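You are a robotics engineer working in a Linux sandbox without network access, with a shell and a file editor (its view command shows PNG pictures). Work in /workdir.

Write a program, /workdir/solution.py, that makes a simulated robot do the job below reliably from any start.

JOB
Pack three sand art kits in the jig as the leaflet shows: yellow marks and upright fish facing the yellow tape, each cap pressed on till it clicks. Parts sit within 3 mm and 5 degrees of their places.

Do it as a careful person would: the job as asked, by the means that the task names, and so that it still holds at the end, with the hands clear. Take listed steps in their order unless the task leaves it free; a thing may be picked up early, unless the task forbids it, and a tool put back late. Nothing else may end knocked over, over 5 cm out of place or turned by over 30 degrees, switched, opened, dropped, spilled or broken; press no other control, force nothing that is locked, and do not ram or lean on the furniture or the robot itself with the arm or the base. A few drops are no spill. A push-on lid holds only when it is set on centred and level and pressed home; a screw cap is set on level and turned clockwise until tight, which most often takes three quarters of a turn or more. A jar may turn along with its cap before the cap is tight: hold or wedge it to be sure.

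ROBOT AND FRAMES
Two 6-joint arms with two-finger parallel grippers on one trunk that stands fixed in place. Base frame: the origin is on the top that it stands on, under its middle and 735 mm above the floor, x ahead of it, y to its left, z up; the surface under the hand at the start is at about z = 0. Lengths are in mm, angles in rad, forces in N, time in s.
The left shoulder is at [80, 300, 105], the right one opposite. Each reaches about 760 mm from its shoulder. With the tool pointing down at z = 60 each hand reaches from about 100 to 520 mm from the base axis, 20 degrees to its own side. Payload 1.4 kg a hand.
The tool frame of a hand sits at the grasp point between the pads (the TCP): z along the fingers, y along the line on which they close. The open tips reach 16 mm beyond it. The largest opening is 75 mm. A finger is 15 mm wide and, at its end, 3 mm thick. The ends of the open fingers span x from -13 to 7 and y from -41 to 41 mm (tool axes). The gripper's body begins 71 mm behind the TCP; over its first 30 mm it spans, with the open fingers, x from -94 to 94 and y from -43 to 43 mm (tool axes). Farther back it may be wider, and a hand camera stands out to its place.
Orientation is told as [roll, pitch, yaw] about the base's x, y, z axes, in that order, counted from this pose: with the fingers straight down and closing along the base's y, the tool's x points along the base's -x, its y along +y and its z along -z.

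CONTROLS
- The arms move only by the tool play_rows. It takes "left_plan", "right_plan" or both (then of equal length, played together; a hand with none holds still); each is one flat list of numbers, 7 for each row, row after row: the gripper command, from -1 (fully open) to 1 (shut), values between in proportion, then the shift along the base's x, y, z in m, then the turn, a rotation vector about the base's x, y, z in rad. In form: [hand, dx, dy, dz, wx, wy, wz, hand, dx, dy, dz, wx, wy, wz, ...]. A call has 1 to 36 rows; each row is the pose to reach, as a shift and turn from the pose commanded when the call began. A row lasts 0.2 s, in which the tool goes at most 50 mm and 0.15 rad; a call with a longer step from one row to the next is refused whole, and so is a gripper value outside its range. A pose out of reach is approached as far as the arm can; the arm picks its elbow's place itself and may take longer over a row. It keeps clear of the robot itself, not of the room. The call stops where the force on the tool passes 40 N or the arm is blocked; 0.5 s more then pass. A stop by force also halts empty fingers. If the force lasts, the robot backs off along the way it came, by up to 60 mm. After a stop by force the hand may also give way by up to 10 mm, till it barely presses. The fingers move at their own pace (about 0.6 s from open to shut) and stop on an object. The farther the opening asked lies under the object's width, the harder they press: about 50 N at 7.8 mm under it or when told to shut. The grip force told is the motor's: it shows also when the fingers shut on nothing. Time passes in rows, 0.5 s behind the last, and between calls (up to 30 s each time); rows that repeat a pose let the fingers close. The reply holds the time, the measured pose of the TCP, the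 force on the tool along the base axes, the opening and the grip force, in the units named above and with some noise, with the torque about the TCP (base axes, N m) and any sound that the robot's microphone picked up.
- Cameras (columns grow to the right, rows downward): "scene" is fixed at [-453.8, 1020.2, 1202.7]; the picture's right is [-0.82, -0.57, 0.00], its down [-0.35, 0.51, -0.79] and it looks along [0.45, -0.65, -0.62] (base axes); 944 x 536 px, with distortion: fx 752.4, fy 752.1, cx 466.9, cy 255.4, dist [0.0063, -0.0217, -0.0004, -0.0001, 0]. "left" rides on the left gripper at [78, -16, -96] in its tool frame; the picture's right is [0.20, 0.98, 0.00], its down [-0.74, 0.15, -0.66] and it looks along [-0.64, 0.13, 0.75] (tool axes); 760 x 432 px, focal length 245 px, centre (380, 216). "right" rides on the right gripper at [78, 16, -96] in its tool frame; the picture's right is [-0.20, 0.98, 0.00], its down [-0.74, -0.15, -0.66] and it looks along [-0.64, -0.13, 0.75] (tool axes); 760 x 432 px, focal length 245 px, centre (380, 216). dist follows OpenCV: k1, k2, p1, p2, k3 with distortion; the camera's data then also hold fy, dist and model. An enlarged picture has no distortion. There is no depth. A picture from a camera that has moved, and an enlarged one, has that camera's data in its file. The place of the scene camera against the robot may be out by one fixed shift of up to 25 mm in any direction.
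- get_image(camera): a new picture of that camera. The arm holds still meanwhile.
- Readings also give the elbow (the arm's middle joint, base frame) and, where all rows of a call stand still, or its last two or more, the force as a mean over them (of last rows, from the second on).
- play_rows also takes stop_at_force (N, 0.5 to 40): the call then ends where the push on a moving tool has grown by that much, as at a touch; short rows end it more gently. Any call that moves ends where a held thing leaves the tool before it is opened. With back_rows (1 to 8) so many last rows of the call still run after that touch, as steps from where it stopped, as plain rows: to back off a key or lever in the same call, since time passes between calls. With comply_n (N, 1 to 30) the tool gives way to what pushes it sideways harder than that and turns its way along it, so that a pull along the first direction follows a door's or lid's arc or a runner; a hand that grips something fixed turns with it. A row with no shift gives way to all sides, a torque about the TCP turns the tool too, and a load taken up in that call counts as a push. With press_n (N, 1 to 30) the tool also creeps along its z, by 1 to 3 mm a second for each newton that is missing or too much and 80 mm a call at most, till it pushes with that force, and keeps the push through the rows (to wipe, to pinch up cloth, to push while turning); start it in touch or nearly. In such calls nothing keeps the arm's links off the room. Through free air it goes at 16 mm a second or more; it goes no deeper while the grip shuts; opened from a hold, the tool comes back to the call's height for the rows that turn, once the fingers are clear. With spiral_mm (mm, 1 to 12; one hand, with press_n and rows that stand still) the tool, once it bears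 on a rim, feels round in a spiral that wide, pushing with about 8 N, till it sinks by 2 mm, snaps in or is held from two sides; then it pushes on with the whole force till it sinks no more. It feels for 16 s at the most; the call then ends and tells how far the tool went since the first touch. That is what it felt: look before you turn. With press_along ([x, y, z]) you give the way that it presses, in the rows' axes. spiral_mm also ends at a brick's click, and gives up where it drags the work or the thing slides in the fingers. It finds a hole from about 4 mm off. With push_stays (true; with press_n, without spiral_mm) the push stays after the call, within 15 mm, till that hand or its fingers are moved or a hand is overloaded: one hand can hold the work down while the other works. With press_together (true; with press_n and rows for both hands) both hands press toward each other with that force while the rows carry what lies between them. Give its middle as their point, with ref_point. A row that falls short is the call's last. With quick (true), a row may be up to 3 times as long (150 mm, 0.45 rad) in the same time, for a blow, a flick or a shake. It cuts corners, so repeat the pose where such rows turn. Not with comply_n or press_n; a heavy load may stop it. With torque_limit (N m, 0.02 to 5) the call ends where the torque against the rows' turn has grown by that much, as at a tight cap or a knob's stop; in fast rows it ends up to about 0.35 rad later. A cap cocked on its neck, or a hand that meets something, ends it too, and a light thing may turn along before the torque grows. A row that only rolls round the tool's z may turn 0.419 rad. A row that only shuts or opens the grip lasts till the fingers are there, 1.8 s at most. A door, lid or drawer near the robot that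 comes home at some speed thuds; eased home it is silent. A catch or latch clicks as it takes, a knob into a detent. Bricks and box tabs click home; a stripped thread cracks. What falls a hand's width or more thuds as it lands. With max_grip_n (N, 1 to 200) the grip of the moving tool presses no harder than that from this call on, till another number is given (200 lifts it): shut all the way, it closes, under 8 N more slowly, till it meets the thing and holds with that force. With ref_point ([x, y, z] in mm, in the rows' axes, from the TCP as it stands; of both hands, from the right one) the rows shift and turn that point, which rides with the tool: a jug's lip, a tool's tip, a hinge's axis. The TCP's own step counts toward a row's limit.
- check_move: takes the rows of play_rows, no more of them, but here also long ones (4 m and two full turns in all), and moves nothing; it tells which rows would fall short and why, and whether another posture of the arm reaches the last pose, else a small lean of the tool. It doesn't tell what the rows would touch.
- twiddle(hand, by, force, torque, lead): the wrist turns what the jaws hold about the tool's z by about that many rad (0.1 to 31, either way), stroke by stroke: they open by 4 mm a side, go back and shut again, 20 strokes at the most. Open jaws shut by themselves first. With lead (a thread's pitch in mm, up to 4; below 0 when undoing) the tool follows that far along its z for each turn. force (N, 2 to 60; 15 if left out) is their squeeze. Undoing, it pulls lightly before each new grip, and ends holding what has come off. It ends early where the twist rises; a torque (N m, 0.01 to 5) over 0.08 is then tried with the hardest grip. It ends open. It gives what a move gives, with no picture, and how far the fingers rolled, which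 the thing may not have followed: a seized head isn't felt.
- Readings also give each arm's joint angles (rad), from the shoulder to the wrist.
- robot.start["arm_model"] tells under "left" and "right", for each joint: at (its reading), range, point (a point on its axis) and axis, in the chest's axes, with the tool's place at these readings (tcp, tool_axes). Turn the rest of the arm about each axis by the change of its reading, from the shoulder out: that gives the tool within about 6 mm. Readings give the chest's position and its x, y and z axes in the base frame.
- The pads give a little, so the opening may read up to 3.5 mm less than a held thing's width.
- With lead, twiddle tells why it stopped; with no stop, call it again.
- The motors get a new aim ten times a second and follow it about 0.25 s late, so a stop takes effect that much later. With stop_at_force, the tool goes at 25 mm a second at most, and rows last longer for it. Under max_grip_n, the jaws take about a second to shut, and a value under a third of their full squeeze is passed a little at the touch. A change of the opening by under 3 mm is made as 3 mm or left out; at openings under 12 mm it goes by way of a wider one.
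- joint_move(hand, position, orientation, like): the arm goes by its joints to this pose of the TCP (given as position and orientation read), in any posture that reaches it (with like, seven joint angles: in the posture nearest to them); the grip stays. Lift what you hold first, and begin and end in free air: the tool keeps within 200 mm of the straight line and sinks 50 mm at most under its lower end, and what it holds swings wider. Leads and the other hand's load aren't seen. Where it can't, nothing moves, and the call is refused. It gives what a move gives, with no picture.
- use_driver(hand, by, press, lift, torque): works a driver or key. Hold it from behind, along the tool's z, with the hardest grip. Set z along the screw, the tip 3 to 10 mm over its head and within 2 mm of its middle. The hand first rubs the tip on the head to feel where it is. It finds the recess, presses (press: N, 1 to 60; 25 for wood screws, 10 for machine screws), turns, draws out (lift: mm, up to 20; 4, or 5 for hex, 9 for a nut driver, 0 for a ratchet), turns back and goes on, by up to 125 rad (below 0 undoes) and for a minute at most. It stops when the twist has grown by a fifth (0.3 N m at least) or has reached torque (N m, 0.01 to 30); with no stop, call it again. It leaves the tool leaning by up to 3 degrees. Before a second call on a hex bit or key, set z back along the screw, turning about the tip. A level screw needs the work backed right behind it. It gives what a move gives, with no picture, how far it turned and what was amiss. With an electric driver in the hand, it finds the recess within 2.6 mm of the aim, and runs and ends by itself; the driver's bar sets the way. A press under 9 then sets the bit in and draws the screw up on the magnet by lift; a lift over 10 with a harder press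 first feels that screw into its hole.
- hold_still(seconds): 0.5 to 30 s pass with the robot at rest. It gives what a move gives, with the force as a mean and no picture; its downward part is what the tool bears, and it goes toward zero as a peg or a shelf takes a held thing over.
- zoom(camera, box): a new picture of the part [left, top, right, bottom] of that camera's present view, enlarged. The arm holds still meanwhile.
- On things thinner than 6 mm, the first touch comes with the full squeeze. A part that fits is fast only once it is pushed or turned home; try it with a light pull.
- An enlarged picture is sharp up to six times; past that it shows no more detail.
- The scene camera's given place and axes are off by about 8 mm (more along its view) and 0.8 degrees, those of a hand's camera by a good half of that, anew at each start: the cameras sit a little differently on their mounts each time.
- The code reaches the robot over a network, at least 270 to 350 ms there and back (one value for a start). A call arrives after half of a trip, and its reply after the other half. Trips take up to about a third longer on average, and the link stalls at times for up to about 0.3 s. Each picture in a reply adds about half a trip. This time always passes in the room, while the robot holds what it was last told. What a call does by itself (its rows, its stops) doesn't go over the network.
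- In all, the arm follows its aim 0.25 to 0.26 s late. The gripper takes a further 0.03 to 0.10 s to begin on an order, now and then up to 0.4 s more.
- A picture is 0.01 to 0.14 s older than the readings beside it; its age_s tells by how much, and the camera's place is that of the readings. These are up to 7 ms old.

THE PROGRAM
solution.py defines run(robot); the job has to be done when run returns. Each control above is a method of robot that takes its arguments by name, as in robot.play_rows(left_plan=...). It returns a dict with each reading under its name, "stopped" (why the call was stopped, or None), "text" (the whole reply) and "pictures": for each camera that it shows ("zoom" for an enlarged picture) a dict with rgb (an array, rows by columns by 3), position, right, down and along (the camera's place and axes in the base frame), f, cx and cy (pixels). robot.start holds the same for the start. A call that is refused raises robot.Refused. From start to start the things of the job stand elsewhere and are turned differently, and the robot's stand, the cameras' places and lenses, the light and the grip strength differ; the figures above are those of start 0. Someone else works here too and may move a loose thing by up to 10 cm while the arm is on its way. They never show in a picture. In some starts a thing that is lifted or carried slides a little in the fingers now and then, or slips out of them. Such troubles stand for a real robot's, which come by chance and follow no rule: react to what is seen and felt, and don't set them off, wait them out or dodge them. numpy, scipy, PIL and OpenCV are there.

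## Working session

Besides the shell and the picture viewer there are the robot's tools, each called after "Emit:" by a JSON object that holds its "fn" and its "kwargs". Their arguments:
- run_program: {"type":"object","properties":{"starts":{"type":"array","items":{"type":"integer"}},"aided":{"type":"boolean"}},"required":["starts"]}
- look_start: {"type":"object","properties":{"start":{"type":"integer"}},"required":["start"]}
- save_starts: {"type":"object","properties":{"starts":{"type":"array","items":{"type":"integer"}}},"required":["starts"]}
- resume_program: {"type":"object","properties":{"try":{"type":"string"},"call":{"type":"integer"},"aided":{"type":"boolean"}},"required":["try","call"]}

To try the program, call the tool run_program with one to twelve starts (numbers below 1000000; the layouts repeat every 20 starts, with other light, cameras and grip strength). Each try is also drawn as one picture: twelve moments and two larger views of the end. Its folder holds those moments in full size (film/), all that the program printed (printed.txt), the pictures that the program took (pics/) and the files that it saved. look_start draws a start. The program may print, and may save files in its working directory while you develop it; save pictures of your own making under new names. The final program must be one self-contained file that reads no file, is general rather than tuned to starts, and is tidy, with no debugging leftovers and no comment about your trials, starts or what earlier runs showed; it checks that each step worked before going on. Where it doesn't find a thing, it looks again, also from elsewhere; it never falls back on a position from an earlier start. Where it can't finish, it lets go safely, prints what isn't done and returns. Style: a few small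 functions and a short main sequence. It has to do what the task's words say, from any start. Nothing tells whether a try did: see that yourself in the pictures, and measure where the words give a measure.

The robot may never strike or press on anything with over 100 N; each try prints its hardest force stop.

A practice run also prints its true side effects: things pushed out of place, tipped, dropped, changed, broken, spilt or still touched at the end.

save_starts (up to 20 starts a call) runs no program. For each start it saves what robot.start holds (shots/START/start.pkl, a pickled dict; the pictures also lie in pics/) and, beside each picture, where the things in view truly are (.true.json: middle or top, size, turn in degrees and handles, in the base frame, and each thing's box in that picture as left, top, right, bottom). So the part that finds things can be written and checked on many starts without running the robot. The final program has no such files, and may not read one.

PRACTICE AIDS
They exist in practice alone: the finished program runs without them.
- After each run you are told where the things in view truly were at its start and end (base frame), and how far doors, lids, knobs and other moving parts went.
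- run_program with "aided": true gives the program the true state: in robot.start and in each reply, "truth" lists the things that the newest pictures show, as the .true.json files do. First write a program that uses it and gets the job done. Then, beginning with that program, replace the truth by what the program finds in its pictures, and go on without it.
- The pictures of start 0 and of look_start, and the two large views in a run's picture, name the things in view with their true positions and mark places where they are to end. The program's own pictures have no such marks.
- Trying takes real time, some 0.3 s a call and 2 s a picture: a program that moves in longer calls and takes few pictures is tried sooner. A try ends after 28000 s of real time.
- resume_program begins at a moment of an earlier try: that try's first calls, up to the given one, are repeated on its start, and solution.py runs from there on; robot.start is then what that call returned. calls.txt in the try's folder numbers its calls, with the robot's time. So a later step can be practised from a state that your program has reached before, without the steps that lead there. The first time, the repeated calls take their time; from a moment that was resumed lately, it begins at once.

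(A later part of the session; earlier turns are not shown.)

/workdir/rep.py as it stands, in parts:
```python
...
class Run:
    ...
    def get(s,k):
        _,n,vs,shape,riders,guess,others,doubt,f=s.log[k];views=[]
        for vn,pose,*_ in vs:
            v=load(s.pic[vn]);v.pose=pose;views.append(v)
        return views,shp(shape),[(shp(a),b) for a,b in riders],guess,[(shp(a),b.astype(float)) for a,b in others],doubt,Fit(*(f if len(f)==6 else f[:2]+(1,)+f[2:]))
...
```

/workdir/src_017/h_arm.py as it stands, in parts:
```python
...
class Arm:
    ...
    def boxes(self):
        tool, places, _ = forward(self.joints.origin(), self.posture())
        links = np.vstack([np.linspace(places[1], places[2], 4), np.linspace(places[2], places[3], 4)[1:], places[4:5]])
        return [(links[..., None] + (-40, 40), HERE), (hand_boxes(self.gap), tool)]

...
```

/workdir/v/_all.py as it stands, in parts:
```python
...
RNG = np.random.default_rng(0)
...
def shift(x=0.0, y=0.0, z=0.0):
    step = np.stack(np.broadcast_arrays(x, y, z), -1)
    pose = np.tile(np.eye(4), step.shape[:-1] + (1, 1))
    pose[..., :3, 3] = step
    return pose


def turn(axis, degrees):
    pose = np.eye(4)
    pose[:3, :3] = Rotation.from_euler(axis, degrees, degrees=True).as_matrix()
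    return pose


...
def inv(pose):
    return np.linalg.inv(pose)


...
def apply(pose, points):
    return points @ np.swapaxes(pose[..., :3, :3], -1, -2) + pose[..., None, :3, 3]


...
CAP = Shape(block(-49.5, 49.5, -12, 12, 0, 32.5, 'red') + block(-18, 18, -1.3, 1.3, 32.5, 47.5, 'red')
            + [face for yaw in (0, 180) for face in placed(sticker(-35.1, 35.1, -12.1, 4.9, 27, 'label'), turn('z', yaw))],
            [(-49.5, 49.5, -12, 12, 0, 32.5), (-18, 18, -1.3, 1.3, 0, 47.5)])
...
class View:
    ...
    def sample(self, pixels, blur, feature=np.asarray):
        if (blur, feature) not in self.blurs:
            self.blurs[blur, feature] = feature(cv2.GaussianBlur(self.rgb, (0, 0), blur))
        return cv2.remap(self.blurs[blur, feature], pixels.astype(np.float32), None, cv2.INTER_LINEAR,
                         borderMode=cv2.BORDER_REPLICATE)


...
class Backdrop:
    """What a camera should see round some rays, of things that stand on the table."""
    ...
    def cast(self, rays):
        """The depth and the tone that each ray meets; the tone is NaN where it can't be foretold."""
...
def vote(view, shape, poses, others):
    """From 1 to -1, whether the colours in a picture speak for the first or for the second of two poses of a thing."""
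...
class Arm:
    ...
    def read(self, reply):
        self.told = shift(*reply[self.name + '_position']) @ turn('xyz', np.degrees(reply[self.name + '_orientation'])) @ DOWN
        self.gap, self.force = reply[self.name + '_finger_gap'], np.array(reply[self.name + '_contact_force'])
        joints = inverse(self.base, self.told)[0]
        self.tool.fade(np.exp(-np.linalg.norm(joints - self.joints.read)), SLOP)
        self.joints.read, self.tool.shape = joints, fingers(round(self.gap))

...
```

View /workdir/v/a.png

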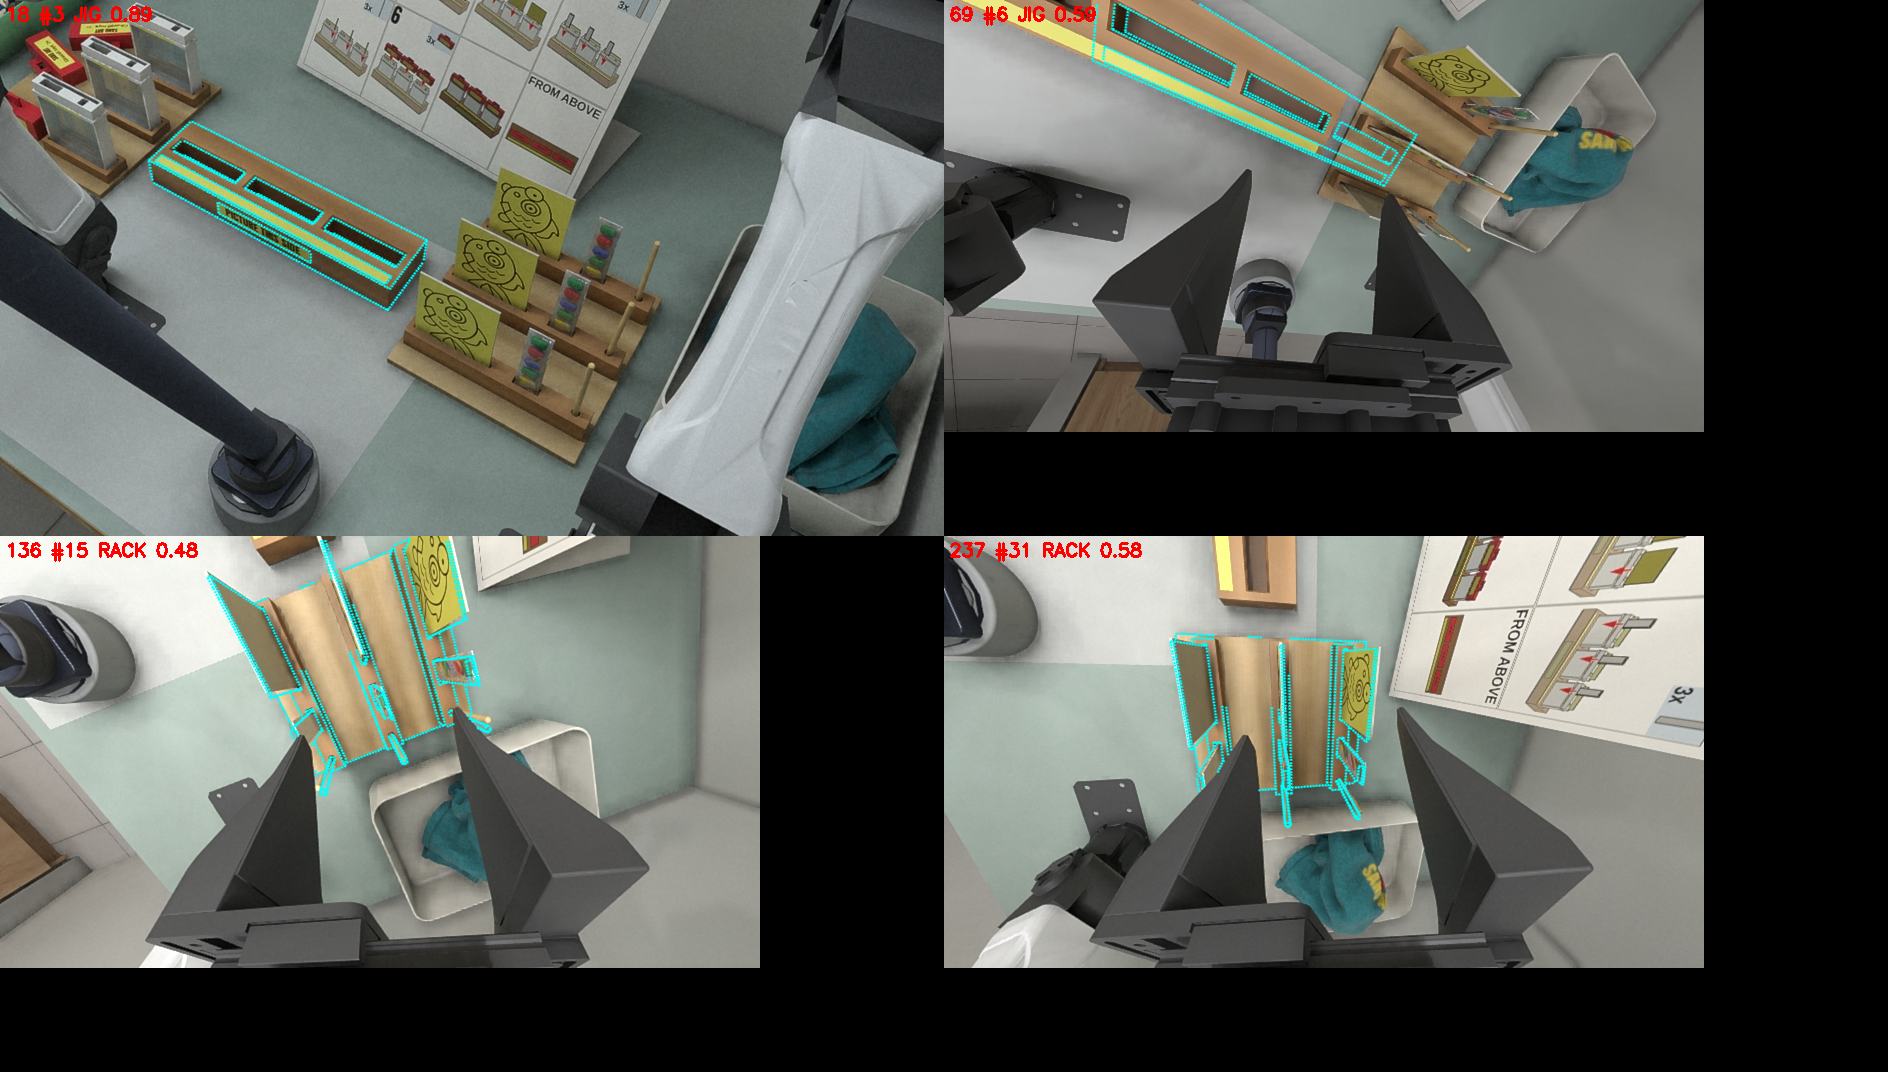

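```bash
cd /workdir && export OMP_NUM_THREADS=1 OPENBLAS_NUM_THREADS=1 && awk '/^#8[3-9][0-9] /{on=1} /^#93[1-9] /{on=0} on' runs/023_start46/log.txt | grep -v "JIG\|RACK\|TRAY" | grep "fit\|>>\|!!\|find\|max_grip" | cut -c1-175 | head -70
```

```text
    fit[2135] CAP merit 0.91 n 300 sh 0.96 step [-1.35  1.69 -0.21  1.78 -0.12 -0.03] sd [1.5  1.5  1.23 0.59 0.55 0.6 ]
    fit[2139] CAP merit 0.93 n 300 sh 0.95 step [ 0.22  0.12  0.15 -0.16 -0.06  0.13] sd [0.8  0.74 0.74 0.34 0.37 0.31]
    fit[2143] CAP merit 0.89 n 300 sh 0.81 step [ 0.71 -1.48  0.57  0.3  -0.01  0.09] sd [0.55 0.48 0.52 0.25 0.29 0.22]
>> take  left cap CAP[245. 324.  23.] 158 
#845 t=1622 left rows=1 d=[0. 0. 0.] p=[368.8 296.4 616.4] f=[-0.3  0.1  0.7] gap=50.4 {'max_grip_n': 200} 
    fit[2172] CAP merit 0.94 n 300 sh 1.00 step [ 0.9  -1.48  0.67  0.05 -0.3   0.76] sd [2.61 2.06 2.51 0.98 0.63 2.37]
    fit[2176] CAP merit 0.94 n 300 sh 1.00 step [ 0.38  0.07  0.83 -0.08 -0.22  0.04] sd [0.81 0.79 0.77 0.36 0.35 0.55]
    fit[2180] CAP merit 0.93 n 300 sh 1.00 step [ 0.05 -0.64 -0.64 -0.03  0.08  0.03] sd [0.61 0.61 0.59 0.28 0.28 0.39]
#855 t=1636 left rows=1 d=[0. 0. 0.] p=[249.  281.8  27.6] f=[1.3 0.2 0.5] gap=35.0 {'max_grip_n': 45} 
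>> hand_over  left right 163
    fit[2203] fingers merit 0.85 n 198 sh 0.90 step [-0.83 -1.61  0.65 -0.11  0.06  0.02] sd [1.84 1.73 1.62 0.57 0.57 0.59]
    fit[2205] CAP merit 0.81 n 300 sh 0.99 step [-0.41 -0.51  0.16  0.51  0.2   0.48] sd [1.31 1.65 1.76 0.98 0.82 0.81]
!! SETBACK a cap has slid in the fingers
>> take_stock  cap
    fit[2217] fingers merit 0.62 n 169 sh 0.56 step [ 0.03  0.03  0.05  0.02 -0.01  0.05] sd [0.1  0.08 0.15 0.07 0.07 0.12]
    fit[2242] fingers merit 0.83 n 173 sh 0.56 step [ 0.04  0.01  0.06  0.01 -0.02  0.05] sd [0.1  0.08 0.15 0.06 0.07 0.11]
    fit[2267] fingers merit 0.65 n 300 sh 0.63 step [ 0.03 -0.03  0.04 -0.01 -0.01 -0.03] sd [0.1  0.09 0.16 0.07 0.08 0.13]
>> hand_over  left right 69
    fit[2290] fingers merit 0.23 n 253 sh 0.93 step [-0.62 -2.1   0.61 -0.08  0.01 -0.12] sd [1.77 1.77 1.63 0.59 0.55 0.59]
    fit[2292] CAP merit 0.15 n 300 sh 1.00 step [-1.97  0.39 -0.02 -0.03 -0.78 -0.07] sd [1.84 1.87 2.04 0.84 0.97 0.84]
    fit[2293] CAP merit 0.09 n 300 sh 1.00 step [-1.93 -2.23  8.34 -0.03 -1.43 -0.24] sd [7.28 1.8  7.93 0.62 7.02 0.62]
    fit[2294] CAP merit 0.08 n 300 sh 1.00 step [ -1.86   0.12 -21.45  -0.07  16.31  -0.18] sd [7.27 1.79 7.94 0.61 7.02 0.63]
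    fit[2295] CAP merit 0.13 n 300 sh 1.00 step [ -5.33  -2.46 -22.31   0.21  17.85  -0.2 ] sd [7.29 1.82 7.92 0.63 7.02 0.61]
    fit[2296] CAP merit 0.03 n 300 sh 0.96 step [ 12.52  -0.48  13.64  -0.02 -11.73  -0.25] sd [7.27 1.79 7.93 0.61 7.02 0.63]
    fit[2297] CAP merit 0.13 n 300 sh 1.00 step [-6.6  -1.33 -4.91  0.1  -0.11 -0.01] sd [7.31 1.84 7.9  0.63 7.02 0.61]
    fit[2298] CAP merit 0.10 n 300 sh 0.95 step [-14.58   1.93  -1.5   -0.29 -12.07   0.18] sd [7.29 1.79 7.93 0.61 7.02 0.63]
    fit[2299] CAP merit 0.12 n 300 sh 1.00 step [-15.78  -0.6   10.74  -0.07 -18.08   0.01] sd [7.31 1.86 7.9  0.63 7.02 0.61]
    fit[2300] CAP merit 0.16 n 290 sh 0.96 step [-10.79   0.49  -9.58  -0.09  -0.8    0.18] sd [7.3  1.8  7.91 0.62 7.02 0.62]
    fit[2301] CAP merit 0.33 n 284 sh 0.90 step [-14.14  -3.79 -17.7    0.12   2.53  -0.93] sd [7.31 1.88 7.9  0.62 7.02 0.61]
>> take  right cap CAP[271. -94. 210.] 69 
#882 t=1721 right rows=1 d=[0. 0. 0.] p=[ 209.3 -120.5  407.8] f=[0.3 0.5 0. ] gap=37.8 {'max_grip_n': 200} 
    fit[2309] CAP merit 0.02 n 300 sh 1.00 step [-1.21  2.25  0.47  0.37 -0.08 -0.48] sd [1.86 1.78 2.03 0.82 0.96 0.83]
    fit[2310] CAP merit 0.05 n 300 sh 1.00 step [ 5.08 10.55  1.51 -0.19  1.17  0.43] sd [4.33 4.34 4.38 2.07 2.07 2.08]
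!! SETBACK a cap is not where it was
#886 t=1727 right rows=1 d=[0. 0. 0.] p=[ 205.  -144.8  268.5] f=[-0.1  0.9  0.7] gap=37.8 {'max_grip_n': 200} 
>> take_stock  cap
    fit[2326] fingers merit 0.85 n 175 sh 0.56 step [ 0.02  0.01  0.    0.01 -0.01 -0.  ] sd [0.09 0.07 0.15 0.06 0.07 0.11]
    fit[2351] fingers merit 0.85 n 198 sh 0.56 step [ 0.03  0.01 -0.01  0.01 -0.01  0.01] sd [0.09 0.07 0.15 0.06 0.07 0.11]
    fit[2379] fingers merit 0.28 n 300 sh 0.63 step [ 0.02 -0.04  0.03 -0.02 -0.01 -0.04] sd [0.1  0.09 0.16 0.07 0.08 0.13]
>> hand_over  left right 30
    fit[2403] fingers merit 0.07 n 251 sh 0.80 step [ 0.2   1.86  3.08  0.3   0.24 -0.23] sd [2.48 2.53 2.65 0.72 0.72 0.74]
    fit[2405] CAP merit 0.03 n 300 sh 1.00 step [ 2.21 -0.03 -0.79 -0.13  0.07  0.13] sd [2.75 2.49 2.59 0.95 1.07 0.94]
    fit[2406] CAP merit 0.09 n 300 sh 0.99 step [-16.18   1.08   6.05   0.1  -17.7   -0.13] sd [7.56 2.43 8.09 0.77 7.04 0.75]
    fit[2407] CAP merit 0.13 n 300 sh 0.96 step [-4.94  0.72 -7.32  0.26 -8.26  0.04] sd [7.5  2.38 8.13 0.76 7.04 0.75]
    fit[2408] CAP merit 0.06 n 300 sh 1.00 step [-6.15 -2.4  20.84 -0.39 -4.32  0.01] sd [7.61 2.51 8.07 0.77 7.04 0.75]
    fit[2409] CAP merit 0.14 n 300 sh 0.97 step [ -4.9    1.17 -21.08  -0.01  10.09  -0.29] sd [7.45 2.36 8.16 0.76 7.04 0.76]
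    fit[2410] CAP merit 0.03 n 300 sh 1.00 step [-22.67  -0.76   3.81  -0.08  -4.67  -0.26] sd [7.62 2.59 8.08 0.76 7.04 0.75]
    fit[2411] CAP merit 0.07 n 300 sh 1.00 step [ 4.19 -0.86 -9.14  0.08  6.72  0.21] sd [7.45 2.36 8.17 0.75 7.04 0.76]
    fit[2412] CAP merit 0.07 n 300 sh 1.00 step [-33.77  -1.02  10.47  -0.03 -11.9   -0.52] sd [7.59 2.68 8.14 0.76 7.04 0.76]
    fit[2413] CAP merit 0.10 n 300 sh 0.90 step [-12.82  -1.66 -15.74   0.66  -6.31   0.06] sd [7.49 2.4  8.14 0.75 7.04 0.77]
    fit[2414] CAP merit 0.00 n 300 sh 0.97 step [-6.42  0.37 -7.9   0.15  1.46 -0.01] sd [7.53 2.75 8.22 0.75 7.04 0.76]
>> take  right cap CAP[407. -15. 496.] 30 
#907 t=1802 right rows=1 d=[0. 0. 0.] p=[ 263.3 -144.6  565. ] f=[ 0.4 -0.4 -1.3] gap=37.8 {'max_grip_n': 200} 
    fit[2421] CAP merit 0.11 n 300 sh 1.00 step [-0.42 -0.1   0.96  0.41 -1.2  -0.52] sd [2.27 2.31 2.21 0.95 1.08 0.94]
    fit[2422] CAP merit 0.11 n 300 sh 1.00 step [-0.5  -0.29 -1.71  0.36 -0.99 -1.06] sd [4.52 4.59 4.46 2.13 2.13 2.13]
!! SETBACK a cap is not where it was
#911 t=1809 right rows=1 d=[0. 0. 0.] p=[345.1 -87.3 458.7] f=[-0.2 -0.4  0. ] gap=37.8 {'max_grip_n': 200} 
>> take_stock  cap
    fit[2435] fingers merit 0.83 n 191 sh 0.56 step [ 0.01  0.01  0.01  0.   -0.01  0.01] sd [0.09 0.07 0.15 0.06 0.07 0.11]
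    fit[2460] fingers merit 0.94 n 197 sh 0.56 step [ 0.03  0.   -0.    0.01 -0.01  0.01] sd [0.09 0.07 0.14 0.06 0.07 0.11]
    fit[2488] fingers merit 0.32 n 300 sh 0.63 step [ 0.03 -0.03  0.03 -0.02 -0.01 -0.04] sd [0.1  0.09 0.16 0.07 0.07 0.13]
>> hand_over  left right 70
    fit[2513] fingers merit 0.11 n 300 sh 0.45 step [ 0.37  0.17  2.03  0.04  0.05 -0.11] sd [1.83 1.93 1.9  0.56 0.61 0.58]
    fit[2515] CAP merit 0.10 n 300 sh 1.00 step [-0.91 -1.26  1.34 -0.09  0.24 -0.02] sd [2.05 2.02 2.07 0.83 1.01 0.82]
    fit[2516] CAP merit 0.08 n 300 sh 1.00 step [-1.03 -0.82  1.43 -0.06  0.51 -0.05] sd [7.33 1.95 7.94 0.61 7.03 0.59]
    fit[2517] CAP merit 0.10 n 300 sh 1.00 step [  0.2    0.2  -15.09  -0.02  19.89   0.07] sd [7.3  1.95 7.96 0.62 7.03 0.59]
    fit[2518] CAP merit 0.13 n 300 sh 1.00 step [-12.86   0.18  30.67  -0.2  -18.18   0.04] sd [7.36 1.96 7.92 0.6  7.03 0.6 ]
    fit[2519] CAP merit 0.07 n 300 sh 1.00 step [ -7.37  -1.44  16.64   0.17 -13.48   0.02] sd [7.29 1.96 7.97 0.61 7.03 0.59]
    fit[2520] CAP merit 0.06 n 300 sh 0.98 step [-8.56  0.09 -8.04  0.05  7.26 -0.02] sd [7.37 1.98 7.93 0.59 7.03 0.61]
    fit[2521] CAP merit 0.04 n 300 sh 1.00 step [-3.27 -0.08  4.94 -0.04 -2.75 -0.06] sd [7.29 1.97 7.97 0.61 7.03 0.59]
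```

```bash
cd /workdir && export OMP_NUM_THREADS=1 OPENBLAS_NUM_THREADS=1 && python rep.py 023_start46 2180 2205 2267 2290 2292 2403; cat > t3.py <<'E'
from rep import *
r=Run('023_start46');v,s,_,g,o,d,f=r.get(2205);m=shift(*CAP.boxes[0].mean(1))
print([vote(v[0],s,(f.pose@m@turn(a,180)@inv(m),f.pose),o) for a in 'xyz'])
E
python t3.py; sed -n '/^#855 /,/^#880 /p' runs/023_start46/log.txt | grep "^#" | cut -c1-130
```

```text
[np.float64(0.1935483870967742), np.float64(0.35064935064935066), np.float64(0.0)]
#855 t=1636 left rows=1 d=[0. 0. 0.] p=[249.  281.8  27.6] f=[1.3 0.2 0.5] gap=35.0 {'max_grip_n': 45} 
#856 t=1637 left rows=1 d=[ 0.04 -0.01  3.98] p=[246.9 282.8  28.5] f=[ 0.3 -1.3 -0.6] gap=35.0  
#857 t=1638 left rows=3 d=[ 2.21 -1.03 10.07] p=[249.3 281.1  38.6] f=[ 0.1  0.8 -0.1] gap=35.0  
#858 t=1640 left rows=2 d=[-0.12  0.63  7.  ] p=[249.8 281.5  46. ] f=[-1.1  1.4 -0.3] gap=35.0  
#859 t=1641 left rows=2 d=[-0.56  0.2   6.62] p=[249.3 281.9  52.9] f=[-0.1 -0.8 -1.1] gap=35.0  
#860 t=1642 left rows=2 d=[ 0.11 -0.25 16.71] p=[248.8 281.1  69.2] f=[-1.3  0.8 -1.6] gap=35.0  
#861 t=1647 left rows=17 d=[  17.31 -304.17  130.19] p=[267.1 -20.9 200. ] f=[ 2.7 -1.   0.9] gap=35.0  
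#862 t=1651 right rows=18 d=[-223.43  198.93 -264.02] p=[141.9 -95.5 368.2] f=[ 2.  -0.2  1.5] gap=13.8  
#863 get_image {'camera': 'right'}
#864 zoom {'camera': 'right', 'box': [239, 58, 464, 186]}
#865 t=1657 right rows=18 d=[ 222.39 -200.69  262.18] p=[ 361.7 -297.9  626.7] f=[0.7 0.3 3.3] gap=13.8  
#866 t=1662 left rows=20 d=[101.48 319.63 417.91] p=[373.9 294.2 612. ] f=[0.7 0.  2.9] gap=35.0  
#867 t=1667 right rows=18 d=[ -34.88   92.82 -190.37] p=[ 329.6 -206.2  439.6] f=[ 1.4 -0.5  2.3] gap=13.8  
#868 t=1671 right rows=17 d=[ -97.56   29.48 -136.26] p=[ 231.4 -175.8  303.3] f=[-1.1  0.9  2.1] gap=13.8  
#869 get_image {'camera': 'right'}
#870 t=1681 right rows=24 d=[ 49.38 -65.89  -3.07] p=[ 278.9 -242.8  298.1] f=[-0.5 -0.1 -0.1] gap=13.8  
#871 t=1686 right rows=23 d=[  5.6  -54.61 -16.94] p=[ 286.3 -296.1  281.9] f=[-0.5  0.1 -0.6] gap=13.8  
#872 t=1692 right rows=23 d=[ -13.89 -133.01   -9.11] p=[ 271.9 -429.4  272.5] f=[-1.3  0.4 -3. ] gap=13.8  
#873 get_image {'camera': 'right'}
#874 t=1697 right rows=12 d=[ 90.41  48.22 151.05] p=[ 359.9 -381.   421.9] f=[-1.1 -0.1 -1.7] gap=13.8  
#875 t=1700 right rows=12 d=[  2.01  84.88 206.8 ] p=[ 363.4 -297.3  627.9] f=[ 0.1 -1.3  1.3] gap=13.8  
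#876 t=1706 left rows=20 d=[ -91.79  -48.96 -383.66] p=[277.8 248.2 235.2] f=[-0.2 -0.8 -1.6] gap=35.0  
#877 get_image {'camera': 'left'}
#878 t=1710 left rows=8 d=[  13.96 -296.9    -0.5 ] p=[290.5 -47.  234.8] f=[-1.2  2.2 -0.9] gap=35.0  
#879 t=1716 right rows=23 d=[-155.45  174.66 -223.27] p=[ 210.  -119.7  409. ] f=[-0.8  0.9  0.8] gap=13.8  
#880 get_image {'camera': 'right'}
```

View /workdir/v/a.png

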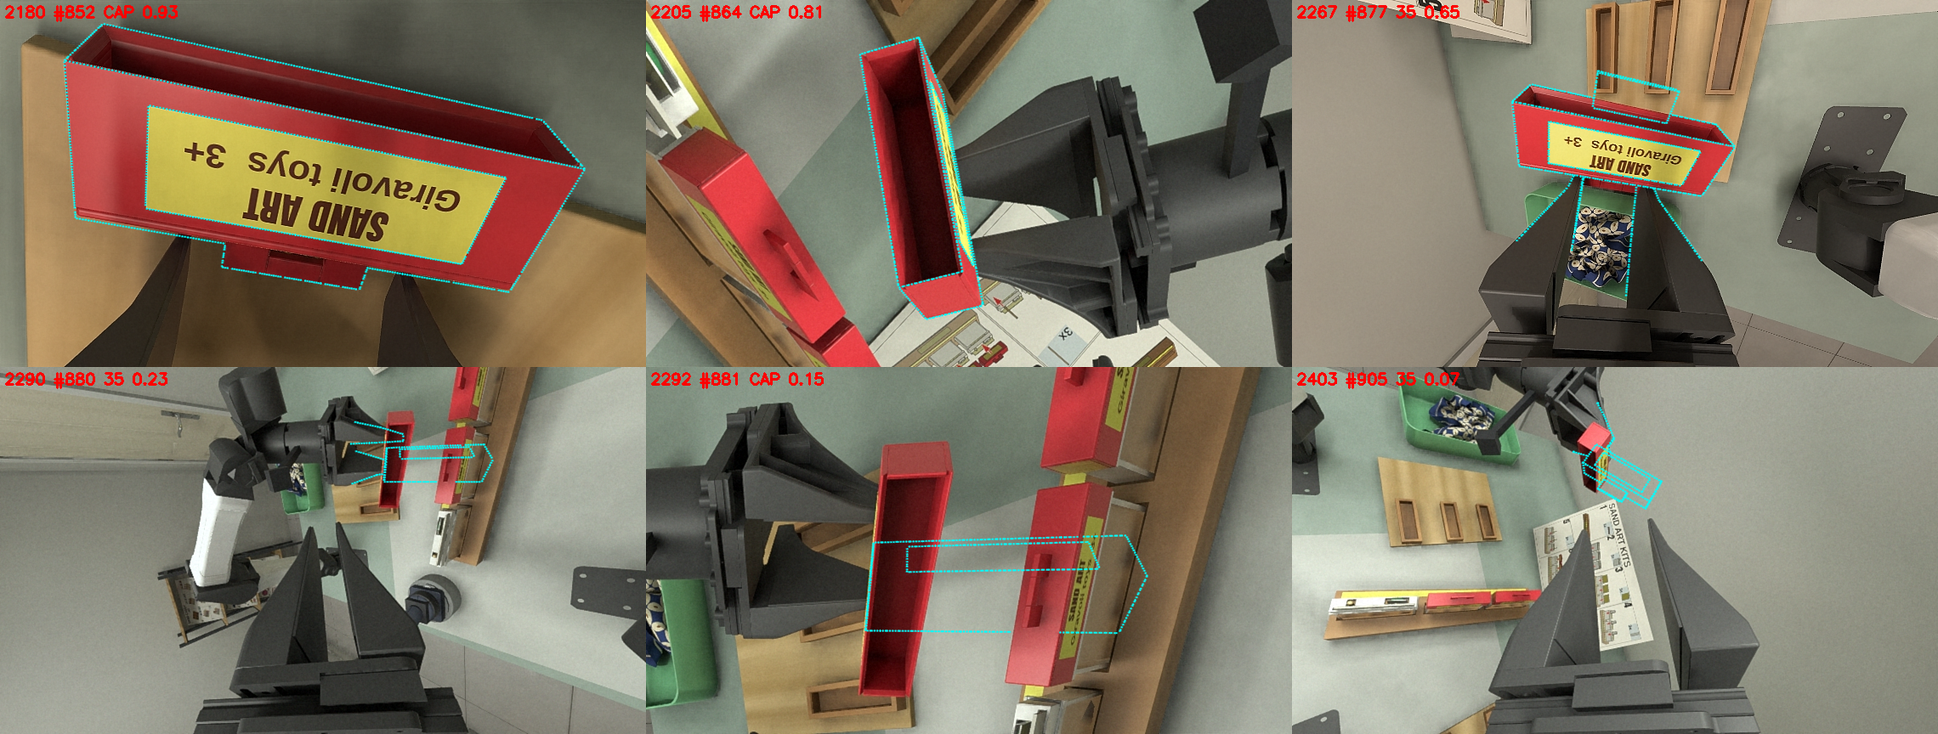

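```bash
cd /workdir && export OMP_NUM_THREADS=1 OPENBLAS_NUM_THREADS=1 && cat > t3.py <<'E'
from rep import *
def vote2(view, shape, poses, others):
    pixels = view.pixels(apply(inv(view.pose) @ np.array(poses), shape.marks)).reshape(-1, 2)
    pixels = RNG.uniform(*np.clip([pixels.min(0), pixels.max(0)], 0, view.size), (8000, 2))
    rays, seen = view.rays(pixels), view.sample(pixels[None], 1, tone)[0]
    first, second = [Backdrop([(shape.finer, pose)] + others, view.pose, rays, 0).cast(rays)[1] for pose in poses]
    nearer = np.linalg.norm(seen - first, axis=1) < np.linalg.norm(seen - second, axis=1)
    votes = (2 * nearer - 1)[np.linalg.norm(first - second, axis=1) > 0.15]
    return int(votes.sum()), len(votes)
m=shift(*CAP.boxes[0].mean(1));out={'find':[],'take':[]}
for d in sorted(glob.glob('runs/022*')+glob.glob('runs/023*')):
    r=Run(d);L=open(r.dir+'/log.txt').read().split('\n');ks=[]
    for i,l in enumerate(L):
        if 'find left CAP True' in l or 'find right CAP True' in l:
            k=int(l.split('[(')[1].split(')')[0].split(',')[1])
            if r.log[k][2][0][3]>300: ks.append(('find',k))
        if l.startswith('>> take ') and ' cap ' in l and int(l.split('[')[1].split(']')[0].split()[-1].strip('.'))<40:
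            ks.append(('take',next(int(x.split('[')[1].split(']')[0]) for x in L[i:] if x.startswith('    fit') and ' CAP ' in x)))
    for t,k in ks:
        v,s,_,g,o,_,f=r.get(k)
        out[t].append((*max(vote2(v[0],s,(f.pose@m@turn(a,180)@inv(m),f.pose),o) for a in 'xy'),abs(f.pose[2,2])>.7,d[5:],k))
for t,o in out.items():
    a=np.array([x[:3] for x in o],float);print(t,len(a))
    for st in (0,1):
        b=a[a[:,2]==st];print(' standing',st,'n',np.percentile(b[:,1],[0,10,50,100]),'vote',np.percentile(b[:,0]/(b[:,1]+50),[0,50,90,100]).round(2))
    print([x for x in o if x[0]/(x[1]+50)>-.15])
E
python t3.py
```

```text
find 90
 standing 0 n [ 140.   799.3 1047.  1286. ] vote [-0.83 -0.75 -0.65  0.71]
 standing 1 n [  7.   63.1 202.  405. ] vote [-0.88 -0.72 -0.4  -0.12]
[(-7, 7, np.True_, '022_start35', 253), (650, 1114, np.False_, '022_start48', 316), (467, 1049, np.False_, '022_start48', 1626), (717, 961, np.False_, '023_start53', 248)]
take 45
 standing 0 n [ 772.   936.9 1160.  1416. ] vote [-0.88 -0.78 -0.73 -0.68]
 standing 1 n [ 0.  0.  1. 23.] vote [-0.32 -0.02  0.    0.  ]
[(-5, 5, np.True_, '022_start39', 1630), (-4, 4, np.True_, '022_start39', 1751), (0, 0, np.True_, '022_start40', 2032), (-3, 3, np.True_, '022_start41', 1822), (0, 0, np.True_, '022_start42', 1751), (-1, 1, np.True_, '022_start42', 1865), (0, 0, np.True_, '022_start43', 1729), (0, 0, np.True_, '022_start44', 1653), (0, 0, np.True_, '022_start48', 1634), (0, 0, np.True_, '023_start43', 1939), (-1, 1, np.True_, '023_start49', 1809), (-4, 4, np.True_, '023_start49', 1925), (-3, 3, np.True_, '023_start50', 1754), (-5, 5, np.True_, '023_start50', 1873), (-7, 13, np.True_, '023_start50', 1999), (0, 0, np.True_, '023_start51', 2058), (-2, 2, np.True_, '023_start52', 1855), (0, 0, np.True_,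 '023_start52', 2128), (0, 0, np.True_, '023_start53', 1822)]
```

```bash
cd /workdir && sed -n '/^#1222 /,$p' runs/023_start46/log.txt | grep -v "^END\|^ARM\|fit" | cut -c1-170; sed -n '/^#88 /,/^#110 /p' runs/023_start51/log.txt | grep -v "JIG\|RACK\|TRAY" | cut -c1-150 | head -60
```

```text
#1222 t=2923 right rows=1 d=[0. 0. 0.] p=[ 398.9 -154.6  401.7] f=[ 0.4 -0.5  0.5] gap=37.8 {'max_grip_n': 200} 
#1223 t=2927 right rows=15 d=[-46.17  36.93 -96.38] p=[ 353.7 -117.7  303.8] f=[0.8 0.1 1.6] gap=37.8  
#1224 t=2931 right rows=15 d=[ 16.8   16.67 -28.5 ] p=[ 371.3 -101.7  274.6] f=[ 1.7 -0.8  0.7] gap=37.8  
#1225 get_image {'camera': 'right'}
#1226 zoom {'camera': 'right', 'box': [244, 100, 530, 263]}
!! SETBACK a cap is not where it was
#1227 t=2933 right rows=1 d=[0. 0. 0.] p=[ 371.3 -100.7  273.4] f=[ 0.8 -0.3  0.2] gap=37.8 {'max_grip_n': 200} 
#1228 t=2934 right rows=1 d=[ 0.   -1.    1.19] p=[ 370.8 -101.4  274.7] f=[1.  0.9 0. ] gap=37.8  
#1229 t=2938 right rows=14 d=[ -11.98 -195.09  355.3 ] p=[ 360.1 -294.1  629.2] f=[0.7 1.8 1.8] gap=37.8  
>> set_down  left
#1230 t=2942 left rows=13 d=[ -76.97 -372.51 -128.6 ] p=[ 286.8 -372.1  145. ] f=[-2.2  6.1 -0.7] gap=35.0  
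#1231 t=2944 left rows=12 d=[-107.84  -78.86  -92.03] p=[ 229.5 -429.2   97.2] f=[-0.1  3.3 -0.5] gap=35.0  
!! HALTED left
#1232 t=2945 left rows=7 d=[-50.41 -22.87 -40.32] p=[ 229.5 -429.3   97.2] f=[ 1.   2.7 -0.4] gap=35.0  
!! HALTED left
#1233 t=2946 left rows=7 d=[-50.41 -22.77 -40.32] p=[ 229.4 -429.3   97.2] f=[0.1 1.5 1. ] gap=35.0  
!! HALTED left
!! SETBACK an arm is held up
#88 zoom {'camera': 'left', 'box': [218, 88, 546, 275]}
    fit[408] CASE merit 0.72 n 300 sh 0.70 step [-0.07  0.22 -0.14  0.24  0.06  0.12] sd [0.28 0.23 0.23 0.15 0.17 0.14]
#89 t=260 left rows=2 d=[ 1.65  0.75 -1.49] p=[252.7 -86.3 133.8] f=[ 0.5 -2.   0.3] gap=21.4  
      lag -4 [] [-1.09661695717471] lead [2.72 1.35 3.54]
#90 t=261 left rows=1 d=[ 1.68  0.99 -2.92] p=[254.7 -85.5 131.7] f=[-0.7  1.5 -1.3] gap=21.4  
      lag 0 [] [0.8195074117806733] lead [2.4  1.53 2.73]
#91 t=262 left rows=3 d=[-0.36  0.24 -9.83] p=[254.3 -84.7 131.5] f=[-1.  -1.6  3.7] gap=21.4  
      lag 9 [] [9.64099022999651] lead [ 2.44  0.98 -6.9 ]
#92 t=264 left rows=4 d=[-2.44 -0.98  9.9 ] p=[253.9 -84.5 133.9] f=[-1.  -0.8 -0.8] gap=21.4  
#93 t=265 left rows=3 d=[ 0.41 -0.91 13.99] p=[253.2 -86.  147. ] f=[ 0.1  1.4 -1.2] gap=21.4  
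      poke [ 0.11  1.2  -0.    0.    0.   -0.01] tilt 0.0
#94 t=267 left rows=2 d=[ 0.03  1.69 -8.19] p=[252.9 -85.4 138.6] f=[ 0.4 -3.5  0.9] gap=21.4  
#95 zoom {'camera': 'right', 'box': [300, 8, 591, 174]}
    fit[423] CASE merit 0.58 n 300 sh 0.43 step [ 0.62  0.88 -0.54  0.16  0.23  0.05] sd [1.07 1.07 0.93 0.42 0.37 0.39]
    fit[424] CASE merit 0.58 n 300 sh 0.43 step [ 0.61  1.08 -0.65  0.23  0.29  0.12] sd [11.93  1.13  6.85  0.47  7.01  0.46]
#96 zoom {'camera': 'left', 'box': [219, 92, 546, 278]}
    fit[427] CASE merit 0.72 n 300 sh 0.70 step [-0.01  0.16 -0.1   0.18  0.06  0.13] sd [0.24 0.21 0.19 0.14 0.15 0.11]
#97 t=270 left rows=1 d=[-0.92 -0.2  -2.99] p=[253.3 -83.8 133.9] f=[-0.5  2.8 -1.5] gap=21.4  
      lag -4 [] [-1.6502652976313124] lead [-0.99 -0.71  1.92]
#98 t=271 left rows=1 d=[-1.34 -1.74 -2.33] p=[251.9 -85.6 132.5] f=[-0.3 -2.6 -0.1] gap=21.4  
      lag 0 [] [0.9413551623955124] lead [-0.93 -0.65  1.  ]
#99 t=272 left rows=3 d=[ 0.04  0.13 -9.95] p=[252.8 -85.9 131. ] f=[ 0.3 -1.4  3.6] gap=21.4  
      lag 9 [] [8.522713037403843] lead [-1.79 -0.22 -7.45]
#100 t=274 left rows=4 d=[ 1.79  0.22 10.45] p=[253.2 -85.7 134.4] f=[-0.5  1.  -1.2] gap=21.4  
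#101 t=275 left rows=3 d=[-1.24  0.14 14.14] p=[250.7 -86.1 148.1] f=[-1.1  2.2 -2. ] gap=21.4  
      poke [-0.07  2.36 -0.    0.    0.    0.  ] tilt 0.0
#102 t=276 left rows=2 d=[ 0.9   1.77 -8.68] p=[252.6 -85.2 140.9] f=[-0.6  3.4 -2. ] gap=21.4  
#103 zoom {'camera': 'right', 'box': [302, 10, 591, 175]}
    fit[442] CASE merit 0.56 n 300 sh 0.44 step [-3.69  0.34  0.57  0.29  1.14 -0.01] sd [1.   1.01 0.89 0.42 0.36 0.38]
    fit[443] CASE merit 0.56 n 300 sh 0.44 step [-3.94 -0.11  0.82  0.1   1.45  0.11] sd [11.93  1.08  6.84  0.47  7.01  0.45]
#104 zoom {'camera': 'left', 'box': [218, 86, 547, 273]}
    fit[446] CASE merit 0.71 n 300 sh 0.70 step [ 0.08  0.12 -0.06  0.14  0.13  0.18] sd [0.22 0.19 0.17 0.12 0.14 0.1 ]
#105 t=280 left rows=3 d=[ 0.89  1.56 -6.17] p=[253.1 -82.8 132.2] f=[ 0.4 -2.1  0.4] gap=21.4  
      lag -4 [] [-2.487554215799446] lead [-0.61  0.03  1.05]
#106 t=281 left rows=1 d=[ 0.28 -0.8  -1.48] p=[252.9 -82.7 132.1] f=[ 0.3 -0.2  1.4] gap=21.4  
      lag 0 [] [1.4035431083093393] lead [-0.14 -0.87 -0.34]
#107 t=282 left rows=3 d=[  0.42  -0.85 -10.39] p=[254.  -81.7 131.2] f=[-0.6 -2.7  6.1] gap=21.4  
      lag 9 [] [9.516633929145243] lead [-0.81 -2.72 -9.83]
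#108 t=284 left rows=4 d=[ 0.81  2.72 12.83] p=[254.4 -81.2 132. ] f=[-0.1  0.2 -1.4] gap=21.4  
#109 t=285 left rows=3 d=[-1.09 -2.48 15.73] p=[252.9 -83.8 150.9] f=[-0.7  3.9 -2.8] gap=21.4  
!! SETBACK a case would not go in
>> take_stock  case
#110 t=290 right rows=17 d=[ 70.37 -73.56 456.44] p=[ 368.5 -302.   614.4] f=[0.9 0.  1.7] gap=74.9  
```

```bash
cd /workdir && wc -l src/*.py && cat src/i_cell.py
```

```text
   75 src/a_head.py
  120 src/b_shapes.py
  253 src/c_vision.py
   42 src/d_kinematics.py
  136 src/e_belief.py
  103 src/f_room.py
  158 src/g_plan.py
  163 src/h_arm.py
  162 src/i_cell.py
   96 src/j_survey.py
  418 src/k_act.py
 1726 total


# ---------------------------------------------------------------- the work place

TRUNK = np.reshape([(-150, 48, -48, 48, 0, 70), (-150, 25, -30, 30, 0, 800), (20, 100, 260, 340, 0, 130),
                    (20, 100, -340, -260, 0, 130), (-900, -130, -900, 900, 0, 900), (730, 900, -900, 900, 0, 900)], (-1, 3, 2))
LOW_AIR = np.reshape((110, 900, -900, 900, 0, 135), (1, 3, 2))


def surroundings(right, left, far):
    """Boxes for what stands round the job's things: baskets and walls beside them, the leaflet behind."""
    beside = np.reshape([(150, 900, -1999, right - 25, 0, 90), (150, 900, left + 40, 1999, 0, 80),
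                         (-900, 900, -1999, right - 230, 0, 900), (-900, 900, left + 400, 1999, 0, 900)], (-1, 3, 2))
    return [(beside, HERE), (np.reshape((0, 300, right + 60, left - 120, 0, 305), (1, 3, 2)), shift(far) @ turn('y', 30))]


def level_doubt(pose, mm, degrees, rise=0.0, tilt=0.0):
    """The doubt of a thing that may have slid and turned on the table."""
    return spread(inv(pose) @ shift(*pose[:3, 3]), (mm, mm, rise), (tilt, tilt, degrees))


def turned_round(shape, pose):
    """The pose in which a thing's main body lies just the same, but the other way round."""
    middle = shift(*apply(pose, shape.boxes[:1].mean(2))[0])
    return middle @ turn('z', 180) @ inv(middle) @ pose


class Cell:
    """The robot and all that it knows of the table."""

    def __init__(self, robot):
        self.robot, self.belief, self.things, self.failures, self.snaps = robot, Belief(), [], [], 0
        self.keep_out = surroundings(-520, 560, 400) + surroundings(min(robot.start['right_position'][1] + 130, -200), 300, 400)
        self.arms = [Arm(self, 'left', 1), Arm(self, 'right', -1)]
        self.scene = Camera(self.belief, robot, 'scene', None, HERE, spread(HERE, 15, 0.8))
        self.probe = Thing(self.belief, None, None, HERE, np.zeros((6, 6)))
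        self.rig = list(self.belief.frames)
        self.mistrust = 0    # how far pictures and setbacks speak against what was learnt of the rig

    def forget(self):
        """Drops what was learnt of the arms and cameras, and where the jig, the rack and the tray stand."""
        for frame in self.rig:
            frame.put(*frame.first)
        for thing in self.all(JIG, RACK, TRAY):
            thing.lose()
        self.mistrust = 0

    def add(self, shape, parent=None, local=NOWHERE, doubt=np.zeros((6, 6)), depth=0):
        self.things.append(Thing(self.belief, shape, parent, local, doubt, depth))
        return self.things[-1]

    def all(self, *shapes):
        return [thing for thing in self.things if thing.shape in shapes]

    def obstacles(self, arm=None, but=()):
        """The things that a moving arm must keep clear of; with no arm given, only what stands on the table."""
        tools = [other.tool for other in self.arms if arm in (other, None)]
        boxes = [(thing.shape.boxes, thing.world()) for thing in self.things if thing not in but and thing.parent not in tools]
        unsure = any(thing.lost() for thing in self.things) and arm and arm.told[2, 3] > 170
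        return Obstacles(boxes + [(TRUNK, HERE)] + self.keep_out + [(LOW_AIR, HERE)] * bool(unsure))

    def riders(self, thing):
        return [(rider.shape, inv(thing.world()) @ rider.world()) for rider in self.things if rider.rides(thing)]

    def others(self, thing):
        """All that a picture may show besides a thing and its riders."""
        others = [(other.shape, other.world()) for other in self.things if other is not thing and not other.rides(thing)]
        return others + [shape for arm in self.arms for shape in arm.shapes()[arm.tool is thing:]]

    def measure(self, view, thing, stand_in=None, tries=3):
        """Fits a thing to a view, near to where it, or a stand-in, is believed to be."""
        view.pose, frame = view.camera.world(), stand_in or thing
        doubt = self.belief.doubt(frame, view.camera)
        return fit(view, thing.shape, self.riders(thing), frame.world(), self.others(thing), doubt, tries)

    def flip(self, view, part, pose):
        """The half turn, if any, by which a part truly lies otherwise than in this pose.
        Its outline is much the same either way round, but its colours are not."""
        middle = shift(*part.shape.boxes[0].mean(1))
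        flips = [middle @ turn(axis, 180) @ inv(middle) for axis in 'xyz']
        votes = [vote(view, part.shape, (pose @ flip, pose), self.others(part)) for flip in flips]
        return flips[np.argmax(votes)] if max(votes) > 0.2 else None

    def observe(self, view, thing, least=0.3):
        """Learns a thing's pose from a view, and tells whether the view shows it."""
        found = self.measure(view, thing)
        if found.merit > least:
            self.belief.learn(thing, view.camera, found)
        return found.merit > least

    def track(self, view, thing, doubt, swings=()):
        """Observes a thing that has probably stayed in place, but may have shifted within this doubt,
        and swung about its parent's y by one of these angles; gives the best fit."""
        best, swung = self.measure(view, thing), None
        least, unmoved = max(best.merit + 0.12, 0.4), best.pose
        for swing in (0, *swings):
            if best.merit < (0.5 if swing else 0.7):
                self.probe.put(thing.parent, turn('y', swing) @ thing.local, doubt)
                found = self.measure(view, thing, self.probe)
                if (found.merit > max(least + 0.1 * bool(swing), best.merit)
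                        and vote(view, thing.shape, (found.pose, unmoved), self.others(thing)) > -0.05):
                    best, swung = found, self.probe.local
        if swung is not None:
            thing.local = swung
            thing.loosen(doubt)
        if best.merit > 0.25:
            self.belief.learn(thing, view.camera, best)
        return best

    def look(self, arm):
        """Takes a picture and brings the jig, rack and tray, and with them the arm, up to date."""
        view = arm.camera.picture()
        for thing in self.all(JIG, RACK, TRAY):
            thing.loosen(level_doubt(thing.world(), 0.4, 0.1))
            marks = apply(inv(arm.camera.world()) @ thing.world(), thing.shape.marks)
            doubt = np.linalg.norm(self.belief.doubt(thing, arm.camera)[:3])
            if doubt < 70 and (view.shows(marks) & (dot(marks, marks) < 600 ** 2)).mean() > 0.7:
                found = self.measure(view, thing, tries=3 + int(doubt / 6))
                if found.merit > np.interp(doubt, (10, 25), (0.45, 0.6)):
                    self.mistrust = max(self.mistrust, self.belief.learn(thing, view.camera, found))
        return view

    def overview(self, point, arm=None):
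        """A view of a place from above, by the given hand or else by the nearer one."""
        arm = arm or self.arms[int(point[1] < 0)]
        arm.other().park()
        arm.aim_at(np.r_[point[:2], 0], 350, [UP])
        view = self.look(arm)
        self.observe(view, arm.tool, 0.4)
        return view

    def find(self, view, thing, rests, area, sure):
        """Searches a view for a thing that lies anywhere in an area, and tells whether it was found.
        Only what is found for sure is learnt from; else a glimpse will do."""
        def vacant(poses):
            return taken.distance(apply(poses, thing.shape.bounds.mean(1)[None]))[..., 0] > thing.shape.bounds[1, 1] / 3

        def trial(pose, tries):
            pose = turned_round(thing.shape, pose) if pose[:3, 0] @ thing.heading < 0 else pose
            self.probe.put(None, pose, level_doubt(pose, np.ptp(thing.shape.bounds, axis=1).max() / 25, 5, *rests.uneven))
            found = self.measure(view, thing, self.probe, tries)
            return found.merit * np.sqrt(found.share) * vacant(found.pose), pose, found

        def evidence(trial):
            return trial[0] * trial[2].count ** 0.25

        view.pose = view.camera.world()
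        others = [other for other in self.things if other is not thing and (thing.depth or not other.depth)]
        taken = Obstacles([(other.shape.boxes, other.world()) for other in others] + [(TRUNK, HERE)] + self.keep_out * bool(thing.depth))
        guesses = hunt(view, thing.shape.carrying(self.riders(thing)), rests.poses, area, vacant) + [thing.world()] * (not thing.lost())
        trials = sorted([trial(pose, 1) for pose in guesses], key=evidence)
        likely = [pose for _, pose, _ in trials[-3:]]
        trials += [trial(pose, 3) for pose in likely + [turned_round(thing.shape, pose) for pose in likely[-2:]]]
        merit, pose, found = max(trials, key=evidence, default=(0, None, None))
        if merit < rests.merit * (1 if sure else 0.65):
            return False
        if thing.depth and (flip := self.flip(view, thing, found.pose)) is not None:
            _, pose, found = trial(found.pose @ flip, 3)
        thing.put(None, pose, level_doubt(pose, 60, 20, *rests.uneven))
        if sure:
            self.belief.learn(thing, view.camera, found)
        return True
```

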